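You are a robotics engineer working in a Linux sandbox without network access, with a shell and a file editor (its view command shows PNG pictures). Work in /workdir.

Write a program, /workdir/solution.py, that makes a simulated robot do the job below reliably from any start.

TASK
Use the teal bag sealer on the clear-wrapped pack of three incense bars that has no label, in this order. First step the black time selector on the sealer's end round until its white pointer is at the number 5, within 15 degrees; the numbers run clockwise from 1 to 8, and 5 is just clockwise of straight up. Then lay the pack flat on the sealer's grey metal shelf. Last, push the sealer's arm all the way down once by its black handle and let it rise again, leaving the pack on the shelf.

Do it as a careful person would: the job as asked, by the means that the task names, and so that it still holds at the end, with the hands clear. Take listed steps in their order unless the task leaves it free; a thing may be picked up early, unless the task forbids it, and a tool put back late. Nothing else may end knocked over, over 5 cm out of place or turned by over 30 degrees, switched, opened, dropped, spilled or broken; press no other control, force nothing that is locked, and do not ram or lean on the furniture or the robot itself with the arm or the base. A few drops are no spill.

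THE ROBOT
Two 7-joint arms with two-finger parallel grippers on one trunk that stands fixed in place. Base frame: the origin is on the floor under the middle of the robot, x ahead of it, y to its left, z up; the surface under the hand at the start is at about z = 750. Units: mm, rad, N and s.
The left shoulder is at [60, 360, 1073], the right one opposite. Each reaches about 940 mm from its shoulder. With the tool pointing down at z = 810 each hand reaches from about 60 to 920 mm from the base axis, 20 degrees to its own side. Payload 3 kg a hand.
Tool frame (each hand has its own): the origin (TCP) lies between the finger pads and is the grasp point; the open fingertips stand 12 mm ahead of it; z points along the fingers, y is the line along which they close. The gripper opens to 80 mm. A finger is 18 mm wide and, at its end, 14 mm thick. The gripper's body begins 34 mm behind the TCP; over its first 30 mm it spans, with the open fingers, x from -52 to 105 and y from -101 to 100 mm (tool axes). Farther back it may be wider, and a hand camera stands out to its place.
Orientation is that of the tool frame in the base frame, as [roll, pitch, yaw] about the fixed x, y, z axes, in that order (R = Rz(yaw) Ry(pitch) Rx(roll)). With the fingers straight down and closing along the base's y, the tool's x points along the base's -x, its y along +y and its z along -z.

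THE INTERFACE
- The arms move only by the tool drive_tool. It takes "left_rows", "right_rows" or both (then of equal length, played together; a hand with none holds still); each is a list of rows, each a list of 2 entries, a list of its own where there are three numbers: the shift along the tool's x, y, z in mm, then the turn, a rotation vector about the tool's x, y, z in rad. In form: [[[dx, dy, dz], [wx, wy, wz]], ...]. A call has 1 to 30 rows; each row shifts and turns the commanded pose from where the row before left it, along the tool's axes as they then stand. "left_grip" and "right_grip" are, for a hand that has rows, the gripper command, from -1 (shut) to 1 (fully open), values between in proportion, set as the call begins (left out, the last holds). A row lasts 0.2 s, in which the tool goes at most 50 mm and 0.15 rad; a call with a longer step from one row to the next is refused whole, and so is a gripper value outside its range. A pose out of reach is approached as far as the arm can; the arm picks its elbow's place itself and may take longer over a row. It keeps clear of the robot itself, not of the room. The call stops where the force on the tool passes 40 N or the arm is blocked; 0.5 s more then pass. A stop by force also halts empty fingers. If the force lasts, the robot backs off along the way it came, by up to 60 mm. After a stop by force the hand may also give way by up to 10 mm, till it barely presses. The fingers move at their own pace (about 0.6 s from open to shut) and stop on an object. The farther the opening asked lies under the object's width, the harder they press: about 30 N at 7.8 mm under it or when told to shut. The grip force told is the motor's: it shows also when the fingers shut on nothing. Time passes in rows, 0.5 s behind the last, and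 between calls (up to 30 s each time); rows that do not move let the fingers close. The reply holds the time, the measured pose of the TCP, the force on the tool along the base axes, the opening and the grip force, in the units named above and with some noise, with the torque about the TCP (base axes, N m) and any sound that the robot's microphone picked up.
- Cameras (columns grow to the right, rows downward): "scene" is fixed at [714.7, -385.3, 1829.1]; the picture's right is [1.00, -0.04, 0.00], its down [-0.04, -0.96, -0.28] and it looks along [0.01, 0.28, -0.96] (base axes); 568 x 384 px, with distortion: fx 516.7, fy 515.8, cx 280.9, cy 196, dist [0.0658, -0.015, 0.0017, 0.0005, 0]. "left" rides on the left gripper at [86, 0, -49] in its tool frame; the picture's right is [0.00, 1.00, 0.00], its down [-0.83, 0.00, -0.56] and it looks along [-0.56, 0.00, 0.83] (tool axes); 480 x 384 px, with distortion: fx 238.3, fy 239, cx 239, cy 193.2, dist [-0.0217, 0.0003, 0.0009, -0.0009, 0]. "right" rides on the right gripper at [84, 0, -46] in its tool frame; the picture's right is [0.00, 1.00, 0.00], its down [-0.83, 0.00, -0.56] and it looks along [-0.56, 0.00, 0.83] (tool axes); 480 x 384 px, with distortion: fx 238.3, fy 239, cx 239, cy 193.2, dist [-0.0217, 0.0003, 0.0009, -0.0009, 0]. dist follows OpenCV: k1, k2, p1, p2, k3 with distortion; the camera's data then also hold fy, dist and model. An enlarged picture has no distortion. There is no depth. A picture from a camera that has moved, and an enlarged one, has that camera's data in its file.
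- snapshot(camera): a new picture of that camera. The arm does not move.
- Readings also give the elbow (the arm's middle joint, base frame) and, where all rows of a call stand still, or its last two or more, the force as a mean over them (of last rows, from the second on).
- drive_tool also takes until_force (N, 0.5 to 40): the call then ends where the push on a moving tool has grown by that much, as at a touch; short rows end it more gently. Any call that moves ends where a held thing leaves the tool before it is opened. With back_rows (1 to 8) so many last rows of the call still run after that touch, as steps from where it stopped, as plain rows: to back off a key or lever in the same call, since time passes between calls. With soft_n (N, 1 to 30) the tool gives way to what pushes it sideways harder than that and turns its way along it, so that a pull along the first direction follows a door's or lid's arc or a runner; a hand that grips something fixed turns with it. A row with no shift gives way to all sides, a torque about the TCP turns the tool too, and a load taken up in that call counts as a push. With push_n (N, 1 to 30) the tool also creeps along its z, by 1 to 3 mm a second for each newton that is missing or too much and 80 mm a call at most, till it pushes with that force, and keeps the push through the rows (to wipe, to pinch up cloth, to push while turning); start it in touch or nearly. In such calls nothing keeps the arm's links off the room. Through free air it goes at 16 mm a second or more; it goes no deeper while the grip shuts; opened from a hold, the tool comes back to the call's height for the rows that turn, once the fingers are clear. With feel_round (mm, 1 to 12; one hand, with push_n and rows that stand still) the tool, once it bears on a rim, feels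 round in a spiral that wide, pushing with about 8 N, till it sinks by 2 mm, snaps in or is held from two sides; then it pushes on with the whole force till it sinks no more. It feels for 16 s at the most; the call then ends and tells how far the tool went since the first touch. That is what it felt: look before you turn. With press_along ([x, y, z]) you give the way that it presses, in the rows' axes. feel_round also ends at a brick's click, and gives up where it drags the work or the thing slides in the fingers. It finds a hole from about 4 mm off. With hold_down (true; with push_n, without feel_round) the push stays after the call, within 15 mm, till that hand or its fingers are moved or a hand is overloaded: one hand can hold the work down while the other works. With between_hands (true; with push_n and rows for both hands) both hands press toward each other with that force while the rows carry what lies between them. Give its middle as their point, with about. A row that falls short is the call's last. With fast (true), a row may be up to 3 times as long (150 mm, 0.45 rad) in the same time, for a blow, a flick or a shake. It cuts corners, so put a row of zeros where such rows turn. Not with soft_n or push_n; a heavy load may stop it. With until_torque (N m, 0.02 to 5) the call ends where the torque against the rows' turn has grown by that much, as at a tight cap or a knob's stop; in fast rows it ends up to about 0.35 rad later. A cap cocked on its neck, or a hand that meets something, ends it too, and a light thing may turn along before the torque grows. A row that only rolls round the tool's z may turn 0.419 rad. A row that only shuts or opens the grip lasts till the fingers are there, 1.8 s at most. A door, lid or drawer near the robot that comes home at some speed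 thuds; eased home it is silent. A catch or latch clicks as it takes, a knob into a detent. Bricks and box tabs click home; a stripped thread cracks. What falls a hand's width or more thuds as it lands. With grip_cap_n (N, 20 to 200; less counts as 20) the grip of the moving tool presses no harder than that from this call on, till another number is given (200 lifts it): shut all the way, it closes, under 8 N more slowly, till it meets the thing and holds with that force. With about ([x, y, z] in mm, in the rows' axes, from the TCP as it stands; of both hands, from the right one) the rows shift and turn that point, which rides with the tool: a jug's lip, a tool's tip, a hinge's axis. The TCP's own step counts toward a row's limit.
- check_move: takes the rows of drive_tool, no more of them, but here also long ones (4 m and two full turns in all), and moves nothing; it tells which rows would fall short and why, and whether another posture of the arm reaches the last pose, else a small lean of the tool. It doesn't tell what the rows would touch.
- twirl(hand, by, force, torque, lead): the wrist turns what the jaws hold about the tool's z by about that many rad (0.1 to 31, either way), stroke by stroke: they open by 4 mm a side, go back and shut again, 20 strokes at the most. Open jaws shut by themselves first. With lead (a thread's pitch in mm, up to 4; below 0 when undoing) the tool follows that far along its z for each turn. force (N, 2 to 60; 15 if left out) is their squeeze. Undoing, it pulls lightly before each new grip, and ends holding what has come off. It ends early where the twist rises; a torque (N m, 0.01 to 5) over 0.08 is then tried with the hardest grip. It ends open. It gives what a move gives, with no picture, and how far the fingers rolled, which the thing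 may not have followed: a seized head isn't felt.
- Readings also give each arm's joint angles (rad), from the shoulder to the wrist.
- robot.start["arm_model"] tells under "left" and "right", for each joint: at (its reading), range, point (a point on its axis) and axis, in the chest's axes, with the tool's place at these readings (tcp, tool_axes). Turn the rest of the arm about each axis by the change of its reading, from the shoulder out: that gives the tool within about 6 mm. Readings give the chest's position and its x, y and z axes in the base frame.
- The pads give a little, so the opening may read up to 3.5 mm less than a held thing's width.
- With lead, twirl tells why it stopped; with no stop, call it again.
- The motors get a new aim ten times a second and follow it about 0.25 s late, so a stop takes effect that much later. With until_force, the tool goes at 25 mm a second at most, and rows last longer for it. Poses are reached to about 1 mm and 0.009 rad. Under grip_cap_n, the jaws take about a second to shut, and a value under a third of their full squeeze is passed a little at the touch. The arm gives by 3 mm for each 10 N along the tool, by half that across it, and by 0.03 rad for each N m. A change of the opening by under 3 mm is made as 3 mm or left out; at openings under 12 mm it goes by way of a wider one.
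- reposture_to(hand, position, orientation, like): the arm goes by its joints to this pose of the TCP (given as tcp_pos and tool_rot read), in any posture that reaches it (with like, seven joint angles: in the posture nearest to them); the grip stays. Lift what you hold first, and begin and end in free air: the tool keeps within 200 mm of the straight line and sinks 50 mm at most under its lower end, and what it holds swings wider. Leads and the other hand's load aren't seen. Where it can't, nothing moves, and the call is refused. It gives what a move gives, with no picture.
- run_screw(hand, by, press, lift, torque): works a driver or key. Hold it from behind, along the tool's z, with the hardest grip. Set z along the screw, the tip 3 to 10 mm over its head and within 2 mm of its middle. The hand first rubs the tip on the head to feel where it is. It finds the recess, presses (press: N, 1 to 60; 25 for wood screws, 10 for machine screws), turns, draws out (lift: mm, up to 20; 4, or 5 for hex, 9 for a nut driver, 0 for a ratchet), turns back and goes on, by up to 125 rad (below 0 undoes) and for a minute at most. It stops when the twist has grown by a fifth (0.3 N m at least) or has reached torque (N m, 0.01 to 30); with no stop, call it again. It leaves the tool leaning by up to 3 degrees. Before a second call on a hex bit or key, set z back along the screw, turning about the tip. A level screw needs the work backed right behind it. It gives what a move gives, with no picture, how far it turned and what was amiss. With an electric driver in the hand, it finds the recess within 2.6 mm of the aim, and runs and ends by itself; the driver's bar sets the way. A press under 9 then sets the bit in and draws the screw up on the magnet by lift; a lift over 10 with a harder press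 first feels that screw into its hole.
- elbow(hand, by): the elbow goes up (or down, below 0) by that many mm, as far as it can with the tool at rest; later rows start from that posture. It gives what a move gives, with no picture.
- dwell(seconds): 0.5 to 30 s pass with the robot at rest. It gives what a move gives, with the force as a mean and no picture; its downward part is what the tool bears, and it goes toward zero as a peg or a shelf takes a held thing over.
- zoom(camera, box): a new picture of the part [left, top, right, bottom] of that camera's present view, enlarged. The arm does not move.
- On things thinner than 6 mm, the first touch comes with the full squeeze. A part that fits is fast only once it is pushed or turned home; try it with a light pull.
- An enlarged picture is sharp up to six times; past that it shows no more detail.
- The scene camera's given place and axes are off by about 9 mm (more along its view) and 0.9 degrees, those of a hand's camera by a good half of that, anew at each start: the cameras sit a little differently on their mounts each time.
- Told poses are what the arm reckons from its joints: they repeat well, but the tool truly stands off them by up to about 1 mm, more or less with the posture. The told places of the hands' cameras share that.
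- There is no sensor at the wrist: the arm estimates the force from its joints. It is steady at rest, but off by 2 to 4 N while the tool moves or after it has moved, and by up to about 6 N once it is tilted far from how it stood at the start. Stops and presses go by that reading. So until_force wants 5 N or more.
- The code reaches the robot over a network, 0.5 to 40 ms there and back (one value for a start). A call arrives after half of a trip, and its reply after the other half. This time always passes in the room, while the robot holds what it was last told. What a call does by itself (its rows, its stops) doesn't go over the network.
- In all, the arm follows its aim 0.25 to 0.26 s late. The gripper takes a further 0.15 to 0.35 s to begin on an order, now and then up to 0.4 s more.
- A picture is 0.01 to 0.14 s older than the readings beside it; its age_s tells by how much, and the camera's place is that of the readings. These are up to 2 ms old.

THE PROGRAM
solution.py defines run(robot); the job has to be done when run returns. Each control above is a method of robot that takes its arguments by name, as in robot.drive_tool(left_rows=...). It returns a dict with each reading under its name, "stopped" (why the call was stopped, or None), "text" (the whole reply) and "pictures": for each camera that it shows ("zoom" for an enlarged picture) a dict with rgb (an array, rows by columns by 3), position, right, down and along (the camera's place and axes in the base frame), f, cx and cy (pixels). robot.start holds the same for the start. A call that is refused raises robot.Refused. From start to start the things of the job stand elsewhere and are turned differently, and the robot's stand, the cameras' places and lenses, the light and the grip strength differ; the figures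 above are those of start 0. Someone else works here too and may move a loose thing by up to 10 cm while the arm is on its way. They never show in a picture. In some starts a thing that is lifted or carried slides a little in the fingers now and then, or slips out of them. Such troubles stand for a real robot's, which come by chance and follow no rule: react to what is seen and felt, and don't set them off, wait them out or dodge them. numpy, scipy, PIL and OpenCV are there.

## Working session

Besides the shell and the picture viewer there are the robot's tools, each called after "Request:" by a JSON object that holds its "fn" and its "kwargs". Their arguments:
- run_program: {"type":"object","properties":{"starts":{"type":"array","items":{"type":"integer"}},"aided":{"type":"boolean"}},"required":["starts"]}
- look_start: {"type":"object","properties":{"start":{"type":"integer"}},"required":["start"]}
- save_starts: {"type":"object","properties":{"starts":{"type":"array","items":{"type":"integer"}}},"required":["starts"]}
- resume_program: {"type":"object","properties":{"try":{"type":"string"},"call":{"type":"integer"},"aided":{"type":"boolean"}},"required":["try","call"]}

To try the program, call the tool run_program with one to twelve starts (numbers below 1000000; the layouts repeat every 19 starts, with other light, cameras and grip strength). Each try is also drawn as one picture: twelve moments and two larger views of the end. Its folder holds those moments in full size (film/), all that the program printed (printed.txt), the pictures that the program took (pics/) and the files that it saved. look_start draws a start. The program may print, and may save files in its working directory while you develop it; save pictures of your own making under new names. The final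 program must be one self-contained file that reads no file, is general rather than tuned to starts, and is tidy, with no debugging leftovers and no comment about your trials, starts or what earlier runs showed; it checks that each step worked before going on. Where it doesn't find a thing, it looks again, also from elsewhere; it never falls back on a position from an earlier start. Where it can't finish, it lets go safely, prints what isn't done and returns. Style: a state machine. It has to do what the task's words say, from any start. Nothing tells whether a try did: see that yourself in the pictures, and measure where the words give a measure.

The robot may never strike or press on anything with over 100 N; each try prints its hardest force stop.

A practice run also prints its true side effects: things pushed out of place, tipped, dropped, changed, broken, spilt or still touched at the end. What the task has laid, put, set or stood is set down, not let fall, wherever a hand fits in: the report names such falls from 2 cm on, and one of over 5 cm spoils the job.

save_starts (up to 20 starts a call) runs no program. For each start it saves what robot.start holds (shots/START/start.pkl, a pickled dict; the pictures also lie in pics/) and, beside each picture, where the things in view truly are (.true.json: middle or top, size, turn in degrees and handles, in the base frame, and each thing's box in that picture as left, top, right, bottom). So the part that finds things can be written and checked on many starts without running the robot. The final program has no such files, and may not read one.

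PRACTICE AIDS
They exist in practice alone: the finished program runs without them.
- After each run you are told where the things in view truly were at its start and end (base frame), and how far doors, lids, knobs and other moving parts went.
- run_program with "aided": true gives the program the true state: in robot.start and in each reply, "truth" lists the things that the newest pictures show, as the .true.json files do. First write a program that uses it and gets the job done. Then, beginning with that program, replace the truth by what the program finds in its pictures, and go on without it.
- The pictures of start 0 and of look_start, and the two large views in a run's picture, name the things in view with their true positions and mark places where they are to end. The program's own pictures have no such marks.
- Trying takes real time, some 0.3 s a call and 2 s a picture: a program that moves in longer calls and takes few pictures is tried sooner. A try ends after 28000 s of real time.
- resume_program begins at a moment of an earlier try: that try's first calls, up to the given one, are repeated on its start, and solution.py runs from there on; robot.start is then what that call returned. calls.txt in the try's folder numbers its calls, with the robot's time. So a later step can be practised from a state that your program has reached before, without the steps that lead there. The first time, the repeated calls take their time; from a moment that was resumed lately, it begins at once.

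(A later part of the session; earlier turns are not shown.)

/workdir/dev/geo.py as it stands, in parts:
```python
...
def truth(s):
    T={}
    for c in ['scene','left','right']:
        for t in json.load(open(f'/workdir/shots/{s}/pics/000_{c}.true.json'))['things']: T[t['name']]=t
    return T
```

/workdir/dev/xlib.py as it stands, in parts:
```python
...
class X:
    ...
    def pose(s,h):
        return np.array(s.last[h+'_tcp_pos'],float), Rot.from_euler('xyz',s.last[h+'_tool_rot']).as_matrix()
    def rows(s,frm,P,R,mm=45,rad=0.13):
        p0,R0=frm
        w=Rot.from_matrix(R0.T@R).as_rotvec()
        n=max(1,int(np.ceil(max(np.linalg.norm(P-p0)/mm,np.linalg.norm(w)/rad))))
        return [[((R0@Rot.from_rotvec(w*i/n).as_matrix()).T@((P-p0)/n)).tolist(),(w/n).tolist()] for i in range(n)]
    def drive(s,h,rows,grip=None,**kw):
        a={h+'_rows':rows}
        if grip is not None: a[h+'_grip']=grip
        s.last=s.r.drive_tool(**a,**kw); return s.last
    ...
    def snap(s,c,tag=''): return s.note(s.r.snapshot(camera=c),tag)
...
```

Request:
{"fn": "run_program", "kwargs": {"starts": [0,1,2,4,5,9,14,15], "aided": true}}

```text
start 0: the program ran to its end; ended at 133 s after 73 calls; force stops 0; side effects: none; picture: runs/009_start0/film.png
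truly, at the start (base frame, mm): sealer time dial middle [742.0, -310.0, 783.0], turned to 38.6 degrees (shut 0.0, open 270.0); unlabelled incense pack middle [743.0, 15.0, 756.0], turned 84.0 degrees; sealer shelf top [885.0, -205.0, 812.0], turned -90.0 degrees; sealer arm middle [904.0, -310.0, 917.0], turned to -0.0 degrees (shut 0.0, open 30.0); packing tape roll middle [587.0, 129.0, 774.0], turned -90.0 degrees
truly, at the end (base frame, mm): sealer time dial middle [742.0, -311.0, 783.0], turned to 157.7 degrees (shut 0.0, open 270.0); unlabelled incense pack middle [824.0, -178.0, 818.0], turned 0.0 degrees; sealer shelf top [885.0, -205.0, 812.0], turned -90.0 degrees; sealer arm middle [904.0, -310.0, 917.0], turned to -0.0 degrees (shut 0.0, open 30.0); new cellophane bag middle [638.0, -75.0, 750.0]; new cellophane bag middle [638.0, -155.0, 750.0]; packing tape roll middle [587.0, 129.0, 774.0], turned -90.0 degrees
truly, parts that move: sealer time dial turns from 0 (shut) to 270 (open) degrees: 38.6 at the start, 38.6 to 157.7 on the way, 157.7 at the end; sealer arm turns from 0 (shut) to 30 (open) degrees: -0 at the start, -0 to 30 on the way, -0 at the end
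Done.
find_sealer@0 make_room@0 measure_sealer@1 read_timer@11 turn_timer@13 read_timer@35 survey@39 approach_pack@42 pick@44 carry@49 lay_down@51 survey@56 press@59 survey@71

start 1: the program ran to its end; ended at 162 s after 85 calls; force stops 1, the hardest at 40 N; side effects: none; picture: runs/009_start1/film.png
truly, at the start (base frame, mm): sealer time dial middle [692.0, -310.0, 783.0], turned to 38.6 degrees (shut 0.0, open 270.0); unlabelled incense pack middle [721.0, 3.0, 756.0], turned 91.0 degrees; sealer shelf top [835.0, -205.0, 812.0], turned -90.0 degrees; sealer arm middle [854.0, -310.0, 917.0], turned to -0.0 degrees (shut 0.0, open 30.0); packing tape roll middle [537.0, 129.0, 774.0], turned -90.0 degrees
truly, at the end (base frame, mm): sealer time dial middle [692.0, -311.0, 783.0], turned to 155.3 degrees (shut 0.0, open 270.0); unlabelled incense pack middle [838.0, -173.0, 818.0], turned 75.0 degrees; sealer shelf top [835.0, -205.0, 812.0], turned -90.0 degrees; sealer arm middle [854.0, -310.0, 917.0], turned to -0.0 degrees (shut 0.0, open 30.0); new cellophane bag middle [588.0, -75.0, 750.0]; new cellophane bag middle [588.0, -155.0, 750.0]; packing tape roll middle [537.0, 129.0, 774.0], turned -90.0 degrees
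truly, parts that move: sealer time dial turns from 0 (shut) to 270 (open) degrees: 38.6 at the start, 38.6 to 155.3 on the way, 155.3 at the end; sealer arm turns from 0 (shut) to 30 (open) degrees: -0 at the start, -0 to 30 on the way, -0 at the end
    63 press stopped in row 6 (right hand): the force on the tool passed its limit at 40 N (the readings are from after the stop); the commanded pose is now the measured one {'heard': 'thud'}
Done.
find_sealer@0 make_room@0 measure_sealer@1 read_timer@11 turn_timer@13 read_timer@35 survey@39 approach_pack@41 pick@43 carry@48 lay_down@50 survey@55 press@57 survey@68 press@70 survey@82

start 2: the program ran to its end; ended at 305 s after 175 calls; force stops 0; side effects: sealer arm was not taken as far as it goes; pack plain doesn't lie flat; unlabelled incense pack was let fall 4 cm into its place; picture: runs/009_start2/film.png
truly, at the start (base frame, mm): sealer time dial middle [742.0, -310.0, 783.0], turned to 38.6 degrees (shut 0.0, open 270.0); unlabelled incense pack middle [700.0, 21.0, 756.0], turned -105.0 degrees; sealer shelf top [885.0, -205.0, 812.0], turned -90.0 degrees; sealer arm middle [904.0, -310.0, 917.0], turned to -0.0 degrees (shut 0.0, open 30.0); packing tape roll middle [587.0, 129.0, 774.0], turned -90.0 degrees
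truly, at the end (base frame, mm): sealer time dial middle [742.0, -310.0, 783.0], turned to 155.4 degrees (shut 0.0, open 270.0); unlabelled incense pack middle [708.0, -61.0, 788.0], turned -119.0 degrees; sealer shelf top [885.0, -205.0, 812.0], turned -90.0 degrees; sealer arm middle [904.0, -310.0, 917.0], turned to -0.0 degrees (shut 0.0, open 30.0); new cellophane bag middle [637.0, -75.0, 750.0]; new cellophane bag middle [638.0, -155.0, 750.0]; packing tape roll middle [587.0, 129.0, 774.0], turned -90.0 degrees; pino incense bar middle [930.0, 75.0, 756.0], turned -91.0 degrees; pino incense bar middle [929.0, 89.0, 756.0], turned -91.0 degrees; pino label slip middle [948.0, 82.0, 762.0], its own corners [[924.0, 98.0, 762.0], [923.0, 66.0, 762.0], [971.0, 65.0, 762.0], [972.0, 97.0, 762.0]], 100% lying open; pino incense bar middle [910.0, 135.0, 756.0], turned -92.0 degrees; pino incense bar middle [909.0, 150.0, 756.0], turned -92.0 degrees; dusty pino bag middle [963.0, 82.0, 757.0]; pino label slip middle [927.0, 142.0, 763.0], its own corners [[904.0, 160.0, 763.0], [903.0, 126.0, 763.0], [951.0, 124.0, 763.0], [952.0, 158.0, 763.0]], 100% lying open; dusty pino bag middle [942.0, 141.0, 757.0]; impulse bag sealer middle [910.0, -213.0, 797.0], turned -90.0 degrees
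truly, parts that move: sealer time dial turns from 0 (shut) to 270 (open) degrees: 38.6 at the start, 38.6 to 155.4 on the way, 155.4 at the end; sealer arm turns from 0 (shut) to 30 (open) degrees: -0 at the start, -0 to -0 on the way, -0 at the end
    52 carry stopped in row 4 (right hand): the held thing left the tool; the commanded pose is now the measured one {}
carry: the right hand was stopped: stopped in row 4 (right hand): the held thing left the tool; the commanded pose is now the measured one
    65 carry stopped in row 4 (right hand): the held thing left the tool; the commanded pose is now the measured one {}
carry: the right hand was stopped: stopped in row 4 (right hand): the held thing left the tool; the commanded pose is now the measured one
    79 carry stopped in row 8 (right hand): the held thing left the tool; the commanded pose is now the measured one {}
carry: the right hand was stopped: stopped in row 8 (right hand): the held thing left the tool; the commanded pose is now the measured one
Not done: lay the pack on the shelf; push the sealer's arm down; let the sealer's arm rise
find_sealer@0 make_room@0 measure_sealer@1 read_timer@13 turn_timer@15 read_timer@37 survey@41 approach_pack@44 pick@46 carry@51 recover@52 survey@55 approach_pack@57 pick@59 carry@64 recover@65 survey@68 approach_pack@70 pick@72 carry@77 recover@79 survey@82 approach_pack@88 survey@90 approach_pack@96 survey@98 approach_pack@105 survey@107 approach_pack@113 survey@115 approach_pack@121 survey@123 approach_pack@129 survey@131 approach_pack@137 survey@140 approach_pack@146 survey@148 approach_pack@154 survey@156 approach_pack@162 survey@164 approach_pack@170 give_up@172

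start 4: the program ran to its end; ended at 132 s after 72 calls; force stops 0; side effects: none; picture: runs/009_start4/film.png
truly, at the start (base frame, mm): sealer time dial middle [592.0, -360.0, 783.0], turned to 38.6 degrees (shut 0.0, open 270.0); unlabelled incense pack middle [529.0, -35.0, 756.0], turned 98.0 degrees; sealer shelf top [735.0, -255.0, 812.0], turned -90.0 degrees; sealer arm middle [754.0, -360.0, 917.0], turned to -0.0 degrees (shut 0.0, open 30.0); packing tape roll middle [437.0, 79.0, 774.0], turned -90.0 degrees
truly, at the end (base frame, mm): sealer time dial middle [592.0, -360.0, 783.0], turned to 153.3 degrees (shut 0.0, open 270.0); unlabelled incense pack middle [737.0, -223.0, 818.0], turned 105.0 degrees; sealer shelf top [735.0, -255.0, 812.0], turned -90.0 degrees; sealer arm middle [754.0, -360.0, 917.0], turned to -0.0 degrees (shut 0.0, open 30.0); new cellophane bag middle [488.0, -125.0, 750.0]; new cellophane bag middle [488.0, -205.0, 750.0]; packing tape roll middle [437.0, 79.0, 774.0], turned -90.0 degrees
truly, parts that move: sealer time dial turns from 0 (shut) to 270 (open) degrees: 38.6 at the start, 38.6 to 153.3 on the way, 153.3 at the end; sealer arm turns from 0 (shut) to 30 (open) degrees: -0 at the start, -0 to 30 on the way, -0 at the end
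Done.
find_sealer@0 make_room@0 measure_sealer@1 read_timer@11 turn_timer@13 read_timer@35 survey@39 approach_pack@41 pick@43 carry@48 lay_down@50 survey@55 press@58 survey@70

start 5: the program ran to its end; ended at 181 s after 100 calls; force stops 0; side effects: none; picture: runs/009_start5/film.png
truly, at the start (base frame, mm): sealer time dial middle [542.0, -310.0, 783.0], turned to 38.6 degrees (shut 0.0, open 270.0); unlabelled incense pack middle [518.0, 84.0, 756.0], turned 152.0 degrees; sealer shelf top [685.0, -205.0, 812.0], turned -90.0 degrees; sealer arm middle [704.0, -310.0, 917.0], turned to -0.0 degrees (shut 0.0, open 30.0); pino label slip middle [747.0, 82.0, 762.0], its own corners [[724.0, 98.0, 762.0], [723.0, 66.0, 762.0], [771.0, 66.0, 762.0], [772.0, 98.0, 762.0]], 100% lying open
truly, at the end (base frame, mm): sealer time dial middle [542.0, -310.0, 783.0], turned to 154.7 degrees (shut 0.0, open 270.0); unlabelled incense pack middle [688.0, -173.0, 818.0], turned 120.0 degrees; sealer shelf top [685.0, -205.0, 812.0], turned -90.0 degrees; sealer arm middle [704.0, -310.0, 917.0], turned to -0.0 degrees (shut 0.0, open 30.0); new cellophane bag middle [438.0, -75.0, 750.0]; new cellophane bag middle [438.0, -155.0, 750.0]; packing tape roll middle [387.0, 129.0, 774.0], turned -90.0 degrees
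truly, parts that move: sealer time dial turns from 0 (shut) to 270 (open) degrees: 38.6 at the start, 38.6 to 154.7 on the way, 154.7 at the end; sealer arm turns from 0 (shut) to 30 (open) degrees: -0 at the start, -0 to 30 on the way, -0 at the end
pick: something is under the hand
Done.
find_sealer@0 make_room@0 measure_sealer@1 read_timer@13 turn_timer@15 read_timer@37 survey@41 approach_pack@44 pick@46 recover@51 survey@54 approach_pack@57 slide@60 survey@67 approach_pack@69 pick@71 carry@76 lay_down@79 survey@84 press@86 survey@98

start 9: the program ran to its end; ended at 185 s after 95 calls; force stops 1, the hardest at 40 N; side effects: none; picture: runs/009_start9/film.png
truly, at the start (base frame, mm): sealer time dial middle [542.0, -310.0, 783.0], turned to 38.6 degrees (shut 0.0, open 270.0); unlabelled incense pack middle [399.0, 9.0, 756.0], turned -79.0 degrees; sealer shelf top [685.0, -205.0, 812.0], turned -90.0 degrees; sealer arm middle [704.0, -310.0, 917.0], turned to -0.0 degrees (shut 0.0, open 30.0)
truly, at the end (base frame, mm): sealer time dial middle [542.0, -310.0, 783.0], turned to 154.6 degrees (shut 0.0, open 270.0); unlabelled incense pack middle [686.0, -173.0, 818.0], turned -60.0 degrees; sealer shelf top [685.0, -205.0, 812.0], turned -90.0 degrees; sealer arm middle [704.0, -310.0, 917.0], turned to -0.0 degrees (shut 0.0, open 30.0); new cellophane bag middle [438.0, -75.0, 750.0]; new cellophane bag middle [438.0, -155.0, 750.0]; packing tape roll middle [387.0, 129.0, 774.0], turned -90.0 degrees
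truly, parts that move: sealer time dial turns from 0 (shut) to 270 (open) degrees: 38.6 at the start, 38.6 to 154.6 on the way, 154.6 at the end; sealer arm turns from 0 (shut) to 30 (open) degrees: -0 at the start, -0 to 30 on the way, -0 at the end
    74 press stopped in row 6 (right hand): the force on the tool passed its limit at 40 N (the readings are from after the stop); the commanded pose is now the measured one {'heard': 'thud'}
Done.
find_sealer@0 make_room@0 measure_sealer@1 read_timer@11 turn_timer@13 read_timer@35 survey@39 approach_pack@41 slide@43 survey@50 approach_pack@52 pick@54 carry@59 lay_down@61 survey@66 press@68 survey@79 press@81 survey@93

start 14: the program ran to its end; ended at 135 s after 73 calls; force stops 0; side effects: none; picture: runs/009_start14/film.png
truly, at the start (base frame, mm): sealer time dial middle [779.0, 341.0, 783.0], turned to 38.6 degrees (shut 0.0, open 270.0); unlabelled incense pack middle [538.0, 584.0, 756.0], turned -36.0 degrees; sealer shelf top [806.0, 516.0, 812.0], turned -45.0 degrees; sealer arm middle [894.0, 455.0, 917.0], turned to -0.0 degrees (shut 0.0, open 30.0); packing tape roll middle [359.0, 542.0, 774.0], turned -45.0 degrees
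truly, at the end (base frame, mm): sealer time dial middle [779.0, 341.0, 783.0], turned to 152.2 degrees (shut 0.0, open 270.0); unlabelled incense pack middle [783.0, 538.0, 818.0], turned -60.0 degrees; sealer shelf top [806.0, 516.0, 812.0], turned -45.0 degrees; sealer arm middle [894.0, 455.0, 917.0], turned to -0.0 degrees (shut 0.0, open 30.0); new cellophane bag middle [539.0, 433.0, 750.0]; new cellophane bag middle [596.0, 377.0, 750.0]; packing tape roll middle [359.0, 542.0, 774.0], turned -45.0 degrees
truly, parts that move: sealer time dial turns from 0 (shut) to 270 (open) degrees: 38.6 at the start, 38.2 to 152.2 on the way, 152.2 at the end; sealer arm turns from 0 (shut) to 30 (open) degrees: -0 at the start, -0 to 30 on the way, -0 at the end
Done.
find_sealer@0 make_room@0 measure_sealer@1 read_timer@11 turn_timer@13 read_timer@35 survey@39 approach_pack@42 pick@44 carry@49 lay_down@51 survey@56 press@59 survey@71

start 15: the program ran to its end; ended at 158 s after 84 calls; force stops 0; side effects: none; picture: runs/009_start15/film.png
truly, at the start (base frame, mm): sealer time dial middle [642.0, -310.0, 783.0], turned to 38.6 degrees (shut 0.0, open 270.0); unlabelled incense pack middle [596.0, 79.0, 756.0], turned -15.0 degrees; sealer shelf top [785.0, -205.0, 812.0], turned -90.0 degrees; sealer arm middle [804.0, -310.0, 917.0], turned to -0.0 degrees (shut 0.0, open 30.0); packing tape roll middle [487.0, 129.0, 774.0], turned -90.0 degrees
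truly, at the end (base frame, mm): sealer time dial middle [642.0, -310.0, 783.0], turned to 155.8 degrees (shut 0.0, open 270.0); unlabelled incense pack middle [786.0, -174.0, 818.0], turned -60.0 degrees; sealer shelf top [785.0, -205.0, 812.0], turned -90.0 degrees; sealer arm middle [804.0, -310.0, 917.0], turned to -0.0 degrees (shut 0.0, open 30.0); new cellophane bag middle [538.0, -75.0, 750.0]; new cellophane bag middle [538.0, -155.0, 750.0]; packing tape roll middle [487.0, 129.0, 774.0], turned -90.0 degrees
truly, parts that move: sealer time dial turns from 0 (shut) to 270 (open) degrees: 38.6 at the start, 38.6 to 155.8 on the way, 155.8 at the end; sealer arm turns from 0 (shut) to 30 (open) degrees: -0 at the start, -0 to 30 on the way, -0 at the end
Done.
find_sealer@0 make_room@0 measure_sealer@1 read_timer@11 turn_timer@13 read_timer@35 survey@39 approach_pack@41 slide@43 survey@50 approach_pack@52 pick@54 carry@59 lay_down@61 survey@66 press@69 survey@81
```

```bash
cd /workdir; sed -n '/== survey/,$p' runs/009_start2/log.txt | head -75 | sed 's/ q=\[.*el=\[[^]]*\]//; /sealer err/d' | cut -c1-190; echo; for s in 1 9 0 4 14; do grep -A3 -B2 -m1 "push_n': 24" runs/009_start$s/log.txt | sed 's/ q=\[.*el=\[[^]]*\]//; s/.press_along.*}//' | cut -c1-150; done
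```

```text
== survey
  42 t=69.8 r n=10 {} p=[618.4, -51.0, 1145.8] F=[1.5, -0.3, -2.2] w=80.2  
  43 t=70.9 r n=3 {} p=[619.1, -49.2, 1144.6] F=[0.7, -0.3, -0.7] w=80.2  
  44 snapshot right
   pack [700.5  20.6 763.5] 165.5 local [-48.6 330.  -21. ] true [700.0, 21.0, 756.0] -105.0 tilt 0
== approach_pack
  45 t=77.1 r n=10 {} p=[701.9, 20.6, 857.9] F=[1.6, 0.4, -0.7] w=80.2  
  46 snapshot right
   pack [700.4  21.7 763.5] 165.5 local [-48.7 331.1 -21. ] true [700.0, 21.0, 756.0] -105.0 tilt 0
   plan [1, array([ 0. , -0. ,  2.5]), array([ 0.,  0., 92.]), 1, array([ 824.5, -172.2,  825.5])]
== pick
  47 t=78.4 r n=1 {'right_grip': 0.8} p=[701.9, 20.5, 858.0] F=[1.6, 0.5, -0.8] w=71.8  
  48 t=79.5 r n=3 {} p=[701.5, 21.4, 858.1] F=[1.6, 1.0, 0.0] w=71.8  
  49 t=83.2 r n=16 {'until_force': 8.0} p=[702.0, 21.1, 778.6] F=[0.9, 0.6, -1.8] w=71.8  
  50 t=85.2 r n=7 {'until_force': 8.0} p=[702.2, 20.8, 766.3] F=[1.5, 0.7, 0.0] w=71.8  
  51 t=86.8 r n=1 {'right_grip': -1.0} p=[702.1, 21.0, 766.2] F=[1.7, 0.5, -0.6] w=48.3  
   pack [700.4  21.7 763.5] 165.5 local [-48.7 331.1 -21. ] true [700.0, 21.0, 756.0] -105.0 tilt 0
== carry
  52 t=88.1 r n=9 {} p=[701.6, 21.4, 816.3] F=[1.0, -0.3, -0.8] w=8.7 stopped in row 4 (right hand): the held thing left the tool; the commanded pose is now the measured one 
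   pack [700.4  21.7 763.5] 165.5 local [-48.7 331.1 -21. ] true [700.0, 20.0, 756.0] -105.0 tilt 0
== recover
  53 t=89.4 r n=1 {'right_grip': -0.2825} p=[701.5, 21.4, 816.3] F=[1.2, 0.5, -0.9] w=28.9  
  54 t=92.3 r n=4 {'until_force': 16.0} p=[700.9, 21.1, 876.3] F=[1.1, 1.1, -1.9] w=28.9  
  55 t=93.6 r n=1 {'right_grip': 1.0} p=[700.9, 21.1, 876.2] F=[1.1, 1.0, -1.9] w=80.2  
   pack [700.4  21.7 763.5] 165.5 local [-48.7 331.1 -21. ] true [700.0, 20.0, 756.0] -105.0 tilt 0
== survey
  56 t=96.4 r n=11 {} p=[619.1, -49.8, 1144.3] F=[1.4, -0.3, 0.3] w=80.2  
  57 snapshot right
   pack [700.3  19.5 763.5] 164.9 local [-48.9 329.  -21. ] true [700.0, 20.0, 756.0] -105.0 tilt 0
== approach_pack
  58 t=102.2 r n=10 {} p=[699.9, 19.7, 857.9] F=[0.4, 0.3, -0.5] w=80.2  
  59 snapshot right
   pack [700.2  21.7 763.5] 165.2 local [-49.  331.2 -21. ] true [700.0, 20.0, 756.0] -105.0 tilt 0
   plan [1, array([ 0. , -0. ,  2.5]), array([ 0.,  0., 92.]), 1, array([ 824.5, -172.2,  825.5])]
== pick
  60 t=103.6 r n=1 {'right_grip': 0.8} p=[699.8, 19.6, 857.9] F=[0.3, 0.3, -0.5] w=71.8  
  61 t=104.7 r n=3 {} p=[700.0, 21.3, 857.6] F=[1.4, -0.3, -0.2] w=71.8  
  62 t=108.6 r n=17 {'until_force': 8.0} p=[700.2, 22.1, 778.6] F=[-0.9, 0.4, -1.0] w=71.8  
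  63 t=110.5 r n=7 {'until_force': 8.0} p=[699.6, 21.7, 766.1] F=[0.4, 0.4, -0.4] w=71.8  
  64 t=112.1 r n=1 {'right_grip': -1.0} p=[699.5, 21.7, 766.1] F=[0.7, 0.4, -0.3] w=48.3  
   pack [700.2  21.7 763.5] 165.2 local [-49.  331.2 -21. ] true [700.0, 21.0, 756.0] -105.0 tilt 0
== carry
  65 t=113.2 r n=9 {} p=[699.9, 21.2, 816.6] F=[0.5, 0.0, -2.3] w=23.9 stopped in row 4 (right hand): the held thing left the tool; the commanded pose is now the measured one 
   pack [700.2  21.7 763.5] 165.2 local [-49.  331.2 -21. ] true [701.0, 20.0, 756.0] -105.0 tilt 0
== recover
  66 t=114.6 r n=1 {'right_grip': 0.09749999999999992} p=[699.9, 21.3, 816.2] F=[0.6, 0.2, -1.6] w=43.7  
  67 t=117.5 r n=4 {'until_force': 16.0} p=[699.7, 20.8, 876.4] F=[2.7, -0.5, -1.2] w=43.7  
  68 t=118.6 r n=1 {'right_grip': 1.0} p=[699.7, 20.8, 876.4] F=[2.6, -0.6, -1.2] w=79.8  
   pack [700.2  21.7 763.5] 165.2 local [-49.  331.2 -21. ] true [701.0, 20.0, 756.0] -105.0 tilt 0
== survey
  69 t=121.3 r n=11 {} p=[618.8, -49.6, 1144.2] F=[1.5, 0.2, -1.5] w=79.8  
  70 snapshot right
   pack [700.8  19.9 763.5] 164.9 local [-48.3 329.3 -21. ] true [701.0, 20.0, 756.0] -105.0 tilt 0
== approach_pack
  71 t=126.1 r n=10 {} p=[701.2, 20.0, 857.6] F=[1.0, 0.8, -0.2] w=79.8  
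  72 snapshot right
   pack [700.5  21.4 763.5] 165.1 local [-48.7 330.8 -21. ] true [701.0, 20.0, 756.0] -105.0 tilt 0
   plan [1, array([ 0. , -0. ,  2.5]), array([ 0.,  0., 92.]), 1, array([ 824.5, -172.2,  825.5])]
== pick
  73 t=127.5 r n=1 {'right_grip': 0.8} p=[701.1, 19.9, 857.6] F=[1.0, 0.7, -0.3] w=71.8  
  74 t=128.6 r n=3 {} p=[700.4, 21.3, 857.8] F=[0.9, 0.4, -0.9] w=71.8  
  75 t=132.5 r n=17 {'until_force': 8.0} p=[700.7, 21.7, 777.9] F=[2.6, -0.4, -1.5] w=71.8  
  76 t=134.4 r n=7 {'until_force': 8.0} p=[700.4, 21.3, 766.1] F=[1.7, 0.1, -1.8] w=71.8  

  61 t=105.0 r n=10 {} p=[814.1, -311.5, 1020.2] F=[-0.7, -0.7, 0.1] w=0.0  
  62 t=111.5 r n=30 {} p=[752.5, -311.0, 889.4] F=[-1.0, -1.9, 7.7] w=0.0  
  63 t=113.2 r n=13 {'push_n': 24.0, 
  64 t=119.7 r n=30 {} p=[805.3, -310.4, 1003.4] F=[-1.2, -0.9, 1.5] w=0.0  
  65 t=121.0 r n=4 {} p=[813.3, -310.5, 1015.6] F=[-1.1, -0.3, 0.5] w=0.0  
  66 t=122.1 r n=3 {} p=[813.3, -310.6, 1021.9] F=[-1.1, -0.5, 0.9] w=0.0  
  72 t=127.6 r n=10 {} p=[663.6, -309.7, 1020.8] F=[-0.9, -0.3, -0.4] w=0.0  
  73 t=134.1 r n=30 {} p=[602.3, -310.1, 889.8] F=[1.1, -0.5, 6.0] w=0.0  
  74 t=135.8 r n=13 {'push_n': 24.0, 
  75 t=142.4 r n=30 {} p=[655.2, -311.4, 1004.6] F=[-1.4, -0.2, -0.7] w=0.0  
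  76 t=143.7 r n=4 {} p=[663.1, -311.5, 1017.8] F=[-1.0, 0.1, -0.8] w=0.0  
  77 t=144.8 r n=3 {} p=[663.0, -311.1, 1021.2] F=[-0.3, 0.4, -0.8] w=0.0  
  63 t=108.9 r n=10 {} p=[862.4, -310.8, 1020.1] F=[-0.1, -0.5, 2.6] w=0.0  
  64 t=115.4 r n=30 {} p=[801.5, -310.5, 889.4] F=[1.0, -0.6, 8.9] w=0.0  
  65 t=118.5 r n=13 {'push_n': 24.0, 
  66 t=125.0 r n=30 {} p=[856.4, -310.9, 992.8] F=[-0.8, -0.5, 1.0] w=0.0  
  67 t=126.3 r n=4 {} p=[863.7, -310.5, 1006.0] F=[1.0, -0.1, -1.8] w=0.0  
  68 t=127.7 r n=4 {} p=[863.7, -310.0, 1021.2] F=[0.4, 0.3, 0.0] w=0.0  
  62 t=107.5 r n=10 {} p=[713.8, -360.2, 1021.0] F=[-1.4, 1.1, 1.1] w=0.0  
  63 t=114.0 r n=30 {} p=[652.9, -360.5, 890.1] F=[-2.3, 0.4, 8.4] w=0.0  
  64 t=117.1 r n=13 {'push_n': 24.0, 
  65 t=123.6 r n=30 {} p=[707.3, -360.0, 996.5] F=[-1.6, 0.8, -0.3] w=0.0  
  66 t=124.9 r n=4 {} p=[714.5, -359.9, 1009.5] F=[-2.0, 0.4, -0.9] w=0.0  
  67 t=126.2 r n=4 {} p=[713.8, -360.2, 1022.2] F=[-1.2, 0.6, -0.4] w=0.0  
  63 t=110.2 l n=10 {} p=[863.8, 426.3, 1019.5] F=[0.0, 0.5, 1.5] w=0.0  
  64 t=116.7 l n=30 {} p=[820.6, 383.8, 889.1] F=[0.4, 1.6, 7.4] w=0.0  
  65 t=119.8 l n=13 {'push_n': 24.0, 
  66 t=126.5 l n=30 {} p=[860.2, 421.3, 993.0] F=[-0.5, 0.6, -0.6] w=0.0  
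  67 t=127.9 l n=4 {} p=[865.7, 426.2, 1006.2] F=[-0.5, 0.5, -0.8] w=0.0  
  68 t=129.2 l n=4 {} p=[864.1, 426.3, 1020.3] F=[-1.5, -0.3, 0.5] w=0.0  
```

View /workdir/runs/009_start2/film.png

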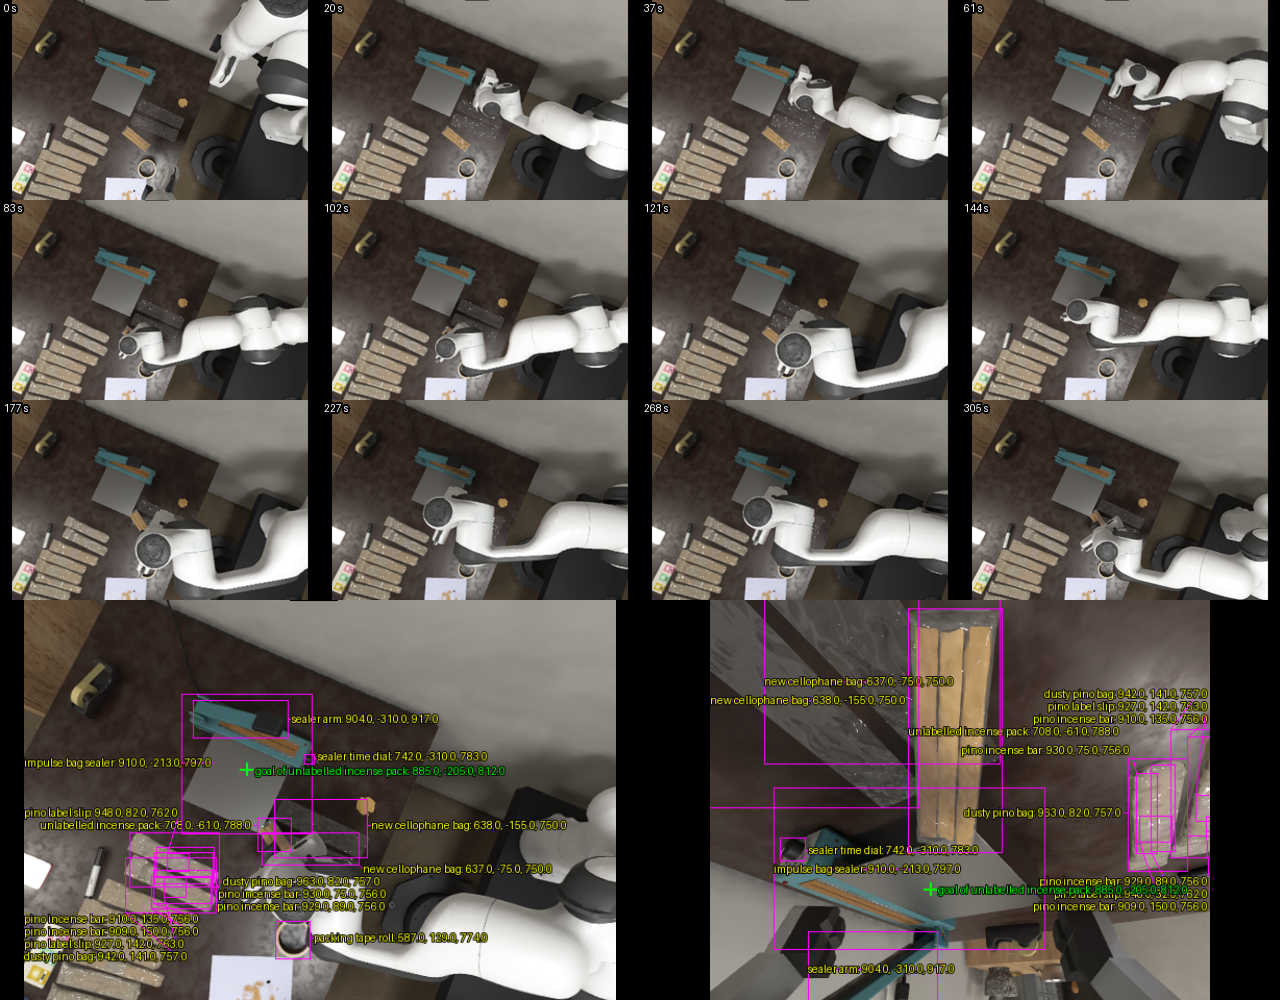

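```bash
cd /workdir; sed -n '/^  76 /,/^  90 /p' runs/009_start2/log.txt | sed 's/ q=\[.*el=\[[^]]*\]//; /sealer err/d' | cut -c1-170; sed -n '50,54p' runs/009_start2/calls.txt | cut -c1-400; for s in 1 9 0 4 14; do grep "push_n': 24" runs/009_start$s/log.txt | sed 's/ q=\[.*el=\[[^]]*\]//; s/.press_along[^}]*}//' | cut -c1-150; done; sed -n '/== survey/,/== slide/p' runs/009_start5/log.txt | sed 's/ q=\[.*el=\[[^]]*\]//' | cut -c1-170
```

```text
  76 t=134.4 r n=7 {'until_force': 8.0} p=[700.4, 21.3, 766.1] F=[1.7, 0.1, -1.8] w=71.8  
  77 t=136.0 r n=1 {'right_grip': -1.0} p=[700.4, 21.4, 766.1] F=[1.7, 0.2, -1.5] w=48.3  
   pack [700.5  21.4 763.5] 165.1 local [-48.7 330.8 -21. ] true [701.0, 21.0, 756.0] -105.0 tilt 0
== carry
  78 t=138.3 r n=9 {} p=[700.4, 21.2, 857.5] F=[0.9, 1.0, -0.5] w=48.3  
  79 t=140.5 r n=16 {} p=[770.2, -86.6, 857.9] F=[1.5, 1.4, -0.6] w=6.8 stopped in row 8 (right hand): the held thing left the tool; the commanded pose is now the measure
   pack [700.5  21.4 763.5] 165.1 local [-48.7 330.8 -21. ] true [708.0, -61.0, 788.0] -119.0 tilt 25
== recover
  80 t=141.6 r n=1 {'right_grip': -0.32999999999999996} p=[770.3, -86.6, 857.9] F=[1.7, 1.3, -0.4] w=27.0  
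  81 t=144.5 r n=4 {'until_force': 16.0} p=[769.6, -86.6, 917.6] F=[2.0, -0.4, -1.1] w=27.0  
  82 t=145.8 r n=1 {'right_grip': 1.0} p=[769.6, -86.6, 917.5] F=[2.1, -0.4, -1.1] w=79.8  
   pack [700.5  21.4 763.5] 165.1 local [-48.7 330.8 -21. ] true [708.0, -61.0, 788.0] -119.0 tilt 25
== survey
  83 t=148.7 r n=12 {} p=[618.4, -49.7, 1145.0] F=[1.6, 0.3, -0.4] w=79.8  
  84 snapshot right
  85 t=152.1 r n=7 {} p=[478.6, -9.6, 1113.9] F=[0.4, 1.5, -1.6] w=79.8  
  86 snapshot right
  87 t=156.3 r n=10 {} p=[728.6, -89.3, 1094.2] F=[0.6, 0.4, -2.3] w=79.8  
  88 snapshot right
   pack [716.4 -59.9 763.5] 149.8 local [-32.9 249.5 -21. ] true [708.0, -61.0, 788.0] -119.0 tilt 25
== approach_pack
  89 t=159.7 r n=8 {} p=[707.5, -54.6, 859.3] F=[1.8, -0.9, -0.1] w=79.8  
  90 snapshot right
50 85.2 s drive_tool
51 86.8 s drive_tool
52 88.1 s drive_tool
53 89.4 s drive_tool
54 92.3 s drive_tool
  63 t=113.2 r n=13 {'push_n': 24.0,  p=[751.3, -311.0, 875.5] F=[-0.4, -1.0, 3.3] w=3.2 stopped in row 6 (right hand): the force on the tool passed i
  76 t=145.9 r n=13 {'push_n': 24.0,  p=[751.2, -310.8, 871.4] F=[-11.8, -1.8, 24.7] w=0.0  {'heard': 'thud'}
  74 t=135.8 r n=13 {'push_n': 24.0,  p=[600.5, -310.1, 874.0] F=[0.5, 0.9, 2.8] w=0.5 stopped in row 6 (right hand): the force on the tool passed its
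  87 t=170.0 r n=13 {'push_n': 24.0,  p=[600.6, -310.6, 871.4] F=[-12.3, -1.7, 25.5] w=0.0  {'heard': 'thud'}
  65 t=118.5 r n=13 {'push_n': 24.0,  p=[800.2, -310.5, 871.2] F=[-7.4, -2.6, 24.3] w=0.0  {'heard': 'thud'}
  64 t=117.1 r n=13 {'push_n': 24.0,  p=[651.3, -360.2, 871.5] F=[-10.5, -1.3, 23.9] w=0.0  {'heard': 'thud'}
  65 t=119.8 l n=13 {'push_n': 24.0,  p=[819.8, 381.5, 871.2] F=[-7.2, -0.9, 22.9] w=0.0  {'heard': 'thud'}
== survey
  42 t=68.1 r n=10 {} p=[421.5, -51.4, 1145.0] F=[-0.1, -2.7, -0.8] w=80.0  
  43 t=69.3 r n=3 {} p=[421.2, -49.7, 1143.7] F=[-0.2, -1.8, -0.6] w=80.0  
  44 snapshot right
   sealer err [1.8 0.1 0.7] -0.1 dial 154.7 roll [387.1 130.1] true [387.0, 129.0, 774.0]
   pack [517.7  82.7 762.7] 61.2 local [-33.5 392.5 -21. ] true [518.0, 84.0, 756.0] 152.0 tilt 0
== approach_pack
  45 t=73.7 r n=11 {} p=[543.7, 128.2, 858.7] F=[0.7, -2.2, -1.2] w=80.0  
  46 snapshot right
   sealer err [1.8 0.1 0.7] -0.1 dial 154.7 roll [387.1 130.1] true [387.0, 129.0, 774.0]
   pack [517.9  81.5 762.7] 61.9 local [-33.3 391.4 -21. ] true [518.0, 84.0, 756.0] 152.0 tilt 0
   plan [1, array([51.7,  0. ,  3.6]), array([ 0.,  0., 92.]), 1, array([ 686. , -173. ,  824.7])]
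== pick
  47 t=75.0 r n=1 {'right_grip': 0.8} p=[543.8, 128.2, 858.8] F=[0.5, -2.2, -1.3] w=72.0  
  48 t=76.1 r n=3 {} p=[544.3, 127.2, 858.9] F=[0.5, -1.0, -0.9] w=72.0  
  49 t=77.3 r n=3 {} p=[541.2, 127.4, 858.0] F=[0.6, -0.5, -1.3] w=72.0  
  50 t=81.0 r n=16 {'until_force': 8.0} p=[541.5, 127.5, 777.2] F=[-0.5, -1.0, -0.1] w=72.0  
  51 t=82.5 r n=7 {'until_force': 8.0} p=[542.2, 128.1, 774.8] F=[0.9, -1.7, 0.9] w=72.0 stopped in row 5 (right hand): TOUCH 
   sealer err [1.8 0.1 0.7] -0.1 dial 154.7 roll [387.1 130.1] true [387.0, 129.0, 774.0]
   pack [517.9  81.5 762.7] 61.9 local [-33.3 391.4 -21. ] true [490.0, 73.0, 756.0] 153.0 tilt 0
== recover
  52 t=83.4 r n=1 {'right_grip': 1.0} p=[541.3, 127.4, 774.8] F=[0.3, -1.0, -0.1] w=80.0  
  53 t=86.4 r n=4 {'until_force': 16.0} p=[538.2, 119.8, 833.5] F=[0.1, 0.3, -0.7] w=80.0  
  54 t=87.1 r n=1 {'right_grip': 1.0} p=[538.2, 119.9, 833.4] F=[-0.1, 0.3, -0.5] w=80.0  
   sealer err [1.8 0.1 0.7] -0.1 dial 154.7 roll [387.1 130.1] true [387.0, 129.0, 774.0]
   pack [517.9  81.5 762.7] 61.9 local [-33.3 391.4 -21. ] true [490.0, 73.0, 756.0] 153.0 tilt 0
== survey
  55 t=90.3 r n=13 {} p=[418.2, -49.2, 1143.1] F=[-0.2, -0.4, -1.2] w=80.0  
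  56 t=91.4 r n=3 {} p=[421.6, -50.2, 1144.0] F=[-0.9, -0.1, -1.2] w=80.0  
  57 snapshot right
   sealer err [1.8 0.1 0.7] -0.1 dial 154.7 roll [387.1 130.1] true [387.0, 129.0, 774.0]
   pack [489.5  71.4 762.7] 62.0 local [-61.7 381.3 -21. ] true [490.0, 73.0, 756.0] 153.0 tilt 0
== approach_pack
  58 t=96.7 r n=11 {} p=[489.7, 69.4, 854.4] F=[1.3, -2.0, -0.6] w=80.0  
  59 t=97.9 r n=3 {} p=[489.6, 71.3, 854.4] F=[0.3, -1.9, -0.4] w=80.0  
  60 snapshot right
   sealer err [1.8 0.1 0.7] -0.1 dial 154.7 roll [387.1 130.1] true [387.0, 129.0, 774.0]
   pack [489.1  72.1 762.7] 62.7 local [-62.1 381.9 -21. ] true [490.0, 73.0, 756.0] 153.0 tilt 0
   plan [1, array([489.5,  71.4, 774.7]), array([ 47. , -17.1,   0. ])]
== slide
== survey
  68 t=113.5 r n=12 {} p=[421.7, -50.6, 1142.7] F=[-0.4, -0.2, -0.6] w=79.8  
  69 snapshot right
   sealer err [1.8 0.1 0.7] -0.1 dial 154.7 roll [387.1 130.1] true [387.0, 129.0, 774.0]
   pack [535.5  55.3 762.7] 63.5 local [-15.7 365.2 -21. ] true [537.0, 56.0, 756.0] 153.0 tilt 0
== approach_pack
  70 t=118.4 r n=12 {} p=[535.4, 55.6, 857.2] F=[0.2, -1.7, 0.0] w=79.8  
  71 snapshot right
   sealer err [1.8 0.1 0.7] -0.1 dial 154.7 roll [387.1 130.1] true [387.0, 129.0, 774.0]
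   pack [536.7  54.5 762.7] 63.5 local [-14.5 364.4 -21. ] true [537.0, 56.0, 756.0] 153.0 tilt 0
   plan [1, array([-0. ,  0. ,  2.5]), array([ 0.,  0., 92.]), 1, array([ 686. , -173. ,  824.7])]
== pick
  72 t=119.8 r n=1 {'right_grip': 0.8} p=[535.4, 55.5, 857.3] F=[0.3, -1.5, -0.1] w=71.8  
  73 t=121.0 r n=3 {} p=[535.9, 54.7, 857.3] F=[0.4, -0.9, -0.2] w=71.8  
  74 t=124.9 r n=17 {'until_force': 8.0} p=[536.5, 54.8, 777.6] F=[0.3, -0.2, -0.4] w=71.8  
  75 t=126.8 r n=7 {'until_force': 8.0} p=[536.6, 54.7, 765.0] F=[-0.4, -1.1, 0.6] w=71.8  
  76 t=128.5 r n=1 {'right_grip': -1.0} p=[536.6, 54.7, 765.0] F=[-0.6, -1.1, 0.6] w=48.2  
   sealer err [1.8 0.1 0.7] -0.1 dial 154.7 roll [387.1 130.1] true [387.0, 129.0, 774.0]
   pack [536.7  54.5 762.7] 63.5 local [-14.5 364.4 -21. ] true [537.0, 56.0, 756.0] 153.0 tilt 0
== carry
  77 t=130.9 r n=9 {} p=[536.6, 55.0, 856.7] F=[-0.8, -1.1, -1.7] w=48.2  
  78 t=134.0 r n=13 {} p=[686.3, -172.2, 855.5] F=[1.1, -0.3, -1.1] w=48.2  
  79 t=135.2 r n=3 {} p=[685.9, -173.7, 857.5] F=[0.8, -0.6, -2.2] w=48.2  
   sealer err [1.8 0.1 0.7] -0.1 dial 154.7 roll [387.1 130.1] true [387.0, 129.0, 774.0]
   pack [536.7  54.5 762.7] 63.5 local [-14.5 364.4 -21. ] true [687.0, -173.0, 848.0] 120.0 tilt 0
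== lay_down
  80 t=136.7 r n=5 {'until_force': 8.0} p=[686.0, -173.8, 838.1] F=[0.4, -0.7, -0.9] w=48.2  
  81 t=139.4 r n=11 {'until_force': 6.0} p=[686.4, -173.8, 827.2] F=[-2.5, -1.2, 2.9] w=48.2  
  82 t=141.0 r n=1 {'right_grip': 0.8} p=[686.5, -173.8, 827.2] F=[-0.9, -0.5, -1.4] w=72.2  
  83 t=142.9 r n=7 {} p=[685.9, -173.5, 897.8] F=[-0.2, 0.4, -1.4] w=72.2  
  84 t=143.9 r n=1 {'right_grip': 1.0} p=[685.9, -173.5, 897.7] F=[-0.2, 0.3, -1.4] w=80.0  
   sealer err [1.8 0.1 0.7] -0.1 dial 154.7 roll [387.1 130.1] true [387.0, 129.0, 774.0]
   pack [536.7  54.5 762.7] 63.5 local [-14.5 364.4 -21. ] true [688.0, -173.0, 818.0] 120.0 tilt 0
== survey
  85 t=147.1 r n=13 {} p=[421.5, -49.2, 1144.2] F=[0.1, 0.0, -1.4] w=80.0  
  86 snapshot right
   sealer err [1.8 0.1 0.7] -0.1 dial 154.7 roll [387.1 130.1] true [387.0, 129.0, 774.0]
   pack [ 685.4 -172.5  824.7] 30.1 local [134.4 137.5  41. ] true [688.0, -173.0, 818.0] 120.0 tilt 0
== press
  87 t=151.3 r n=10 {} p=[480.8, -309.6, 1084.5] F=[-0.1, -0.2, 0.2] w=80.0  
  88 snapshot right
  89 t=153.3 r n=1 {'right_grip': -1.0} p=[480.8, -309.3, 1084.6] F=[-0.2, -0.3, 0.1] w=0.0  
  90 t=155.8 r n=10 {} p=[663.9, -309.5, 1020.7] F=[0.3, -1.3, -1.6] w=0.0  
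  91 t=162.4 r n=30 {} p=[602.9, -309.6, 889.1] F=[0.1, -0.3, 7.3] w=0.0  
  92 t=165.5 r n=13 {'push_n': 24.0, 'press_along': [0.258819045102521, 0.0, 0.9659258262890682]} p=[601.6, -309.9, 871.7] F=[-8.5, 0.3, 23.8] w=0.0  {'heard': 'thud'}
  93 t=172.1 r n=30 {} p=[656.5, -309.5, 996.8] F=[-1.7, -1.5, -2.4] w=0.0  
  94 t=173.4 r n=4 {} p=[664.6, -309.6, 1009.4] F=[-0.9, -1.3, -2.9] w=0.0  
  95 t=174.7 r n=4 {} p=[664.6, -309.5, 1021.1] F=[1.4, -1.7, -2.1] w=0.0  
  96 t=176.7 r n=7 {} p=[480.8, -309.7, 1084.2] F=[1.3, -0.7, -0.5] w=0.0  
  97 t=178.0 r n=1 {'right_grip': 1.0} p=[480.9, -309.7, 1084.3] F=[1.2, -0.7, -0.6] w=79.8  
  98 snapshot right
   sealer err [1.8 0.1 0.7] -0.1 dial 154.7 roll [387.1 130.1] true [387.0, 129.0, 774.0]
   pack [ 685.4 -172.5  824.7] 30.1 local [134.4 137.5  41. ] true [688.0, -173.0, 818.0] 120.0 tilt 0
== survey
  99 t=180.7 r n=10 {} p=[421.3, -49.3, 1144.0] F=[-1.0, -0.4, -1.9] w=79.8  
  100 snapshot right
   sealer err [1.8 0.1 0.7] -0.1 dial 154.7 roll [387.1 130.1] true [387.0, 129.0, 774.0]
   pack [ 685.3 -172.3  824.7] 30.1 local [134.3 137.8  41. ] true [688.0, -173.0, 818.0] 120.0 tilt 0
```

```bash
cd /workdir; cat dev/xlib.py > solution.py; cat >> solution.py <<'E'
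def run(robot):
    x=X(robot);h='right'
    def st(tag):
        x.snap(h,tag);k=x.truth['unlabelled incense pack'];p,_=x.pose(h);L=x.last
        print(tag,'t',L['time'],'tcp',p,'w',L['right_gripper_width'],'ff',L['right_finger_force'],'F',L['right_wrist_force'],'pack',k['centre'],k['yaw'],k['tilt'],k['foot_top_z'],(L['stopped'] or '')[:70])
    def mv(d,mm,**kw):
        P,R=x.cmd[h];rows=x.rows(x.cmd[h],P+d,R,mm);x.drive(h,rows,**kw);x.cmd[h]=x.pose(h) if x.last['stopped'] else (P+d,R)
    mv(np.array([0,0,-12.]),1,until_force=6);st('touch')
    x.drive(h,[[[0,0,0],[0,0,0]]],-1);st('shut')
    for k in range(6):
        mv(np.array([0,0,15.]),15);st('up')
        if x.last['right_gripper_width']<30: return
    for k in range(4):
        mv(np.array([0,25.*(-1)**k,0]),12);st('side')
        if x.last['right_gripper_width']<30: return
E
```

```text
(no output)
```

Request:
{"fn": "resume_program", "kwargs": {"try": "009_start2", "call": 50, "aided": true}}

```text
start 2: the program ran to its end; ended at 91 s after 10 calls; force stops 0; side effects: sealer arm was not taken as far as it goes; picture: runs/010_start2/film.png
truly, at the start (base frame, mm): sealer time dial middle [742.0, -310.0, 783.0], turned to 38.6 degrees (shut 0.0, open 270.0); unlabelled incense pack middle [700.0, 21.0, 756.0], turned -105.0 degrees; sealer shelf top [885.0, -205.0, 812.0], turned -90.0 degrees; sealer arm middle [904.0, -310.0, 917.0], turned to -0.0 degrees (shut 0.0, open 30.0); packing tape roll middle [587.0, 129.0, 774.0], turned -90.0 degrees
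truly, at the end (base frame, mm): sealer time dial middle [742.0, -310.0, 783.0], turned to 155.4 degrees (shut 0.0, open 270.0); unlabelled incense pack middle [701.0, 21.0, 756.0], turned -104.0 degrees; sealer shelf top [885.0, -205.0, 812.0], turned -90.0 degrees; sealer arm middle [904.0, -310.0, 917.0], turned to -0.0 degrees (shut 0.0, open 30.0); new cellophane bag middle [638.0, -75.0, 750.0]; packing tape roll middle [587.0, 129.0, 774.0], turned -90.0 degrees; new cellophane bag middle [638.0, -155.0, 750.0]; pino incense bar middle [930.0, 75.0, 756.0], turned -91.0 degrees; pino incense bar middle [929.0, 89.0, 756.0], turned -91.0 degrees; pino incense bar middle [910.0, 135.0, 756.0], turned -92.0 degrees; pino incense bar middle [909.0, 150.0, 756.0], turned -92.0 degrees; pino label slip middle [948.0, 82.0, 762.0], its own corners [[924.0, 98.0, 762.0], [923.0, 66.0, 762.0], [971.0, 65.0, 762.0], [972.0, 97.0, 762.0]], 100% lying open; pino label slip middle [927.0, 142.0, 763.0], its own corners [[904.0, 160.0, 763.0], [903.0, 126.0, 763.0], [951.0, 124.0, 763.0], [952.0, 158.0, 763.0]], 100% lying open; dusty pino bag middle [963.0, 82.0, 757.0]; dusty pino bag middle [942.0, 141.0, 757.0]; pino incense bar middle [933.0, 205.0, 756.0], turned -87.0 degrees
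truly, parts that move: sealer time dial turns from 0 (shut) to 270 (open) degrees: 38.6 at the start, 38.6 to 155.4 on the way, 155.4 at the end; sealer arm turns from 0 (shut) to 30 (open) degrees: -0 at the start, -0 to -0 on the way, -0 at the end
touch t 87.3 tcp [702.3  21.6 763.4] w 71.8 ff 0.0 F [2.1, -0.2, -0.1] pack [700.0, 21.0, 756.0] -105.0 0 [750.0, 762.0] stopped in row 8 (right hand): the force on the tool changed by as muc
shut t 89.0 tcp [702.3  21.7 763.5] w 48.3 ff 25.2 F [1.8, 0.1, -0.6] pack [701.0, 22.0, 756.0] -105.0 0 [750.0, 762.0] 
up t 89.7 tcp [702.   21.3 777.5] w 41.0 ff 0.1 F [1.0, 0.0, -0.2] pack [701.0, 21.0, 756.0] -104.0 0 [750.0, 762.0] 
up t 90.1 tcp [702.3  21.4 780.3] w 32.7 ff 0.1 F [1.6, 1.2, 0.4] pack [701.0, 21.0, 756.0] -104.0 0 [750.0, 762.0] stopped in row 1 (right hand): the held thing left the tool; the comma
up t 90.8 tcp [701.3  21.3 794.5] w 0.0 ff 19.8 F [1.1, -0.4, -0.6] pack [701.0, 21.0, 756.0] -104.0 0 [750.0, 762.0]
```

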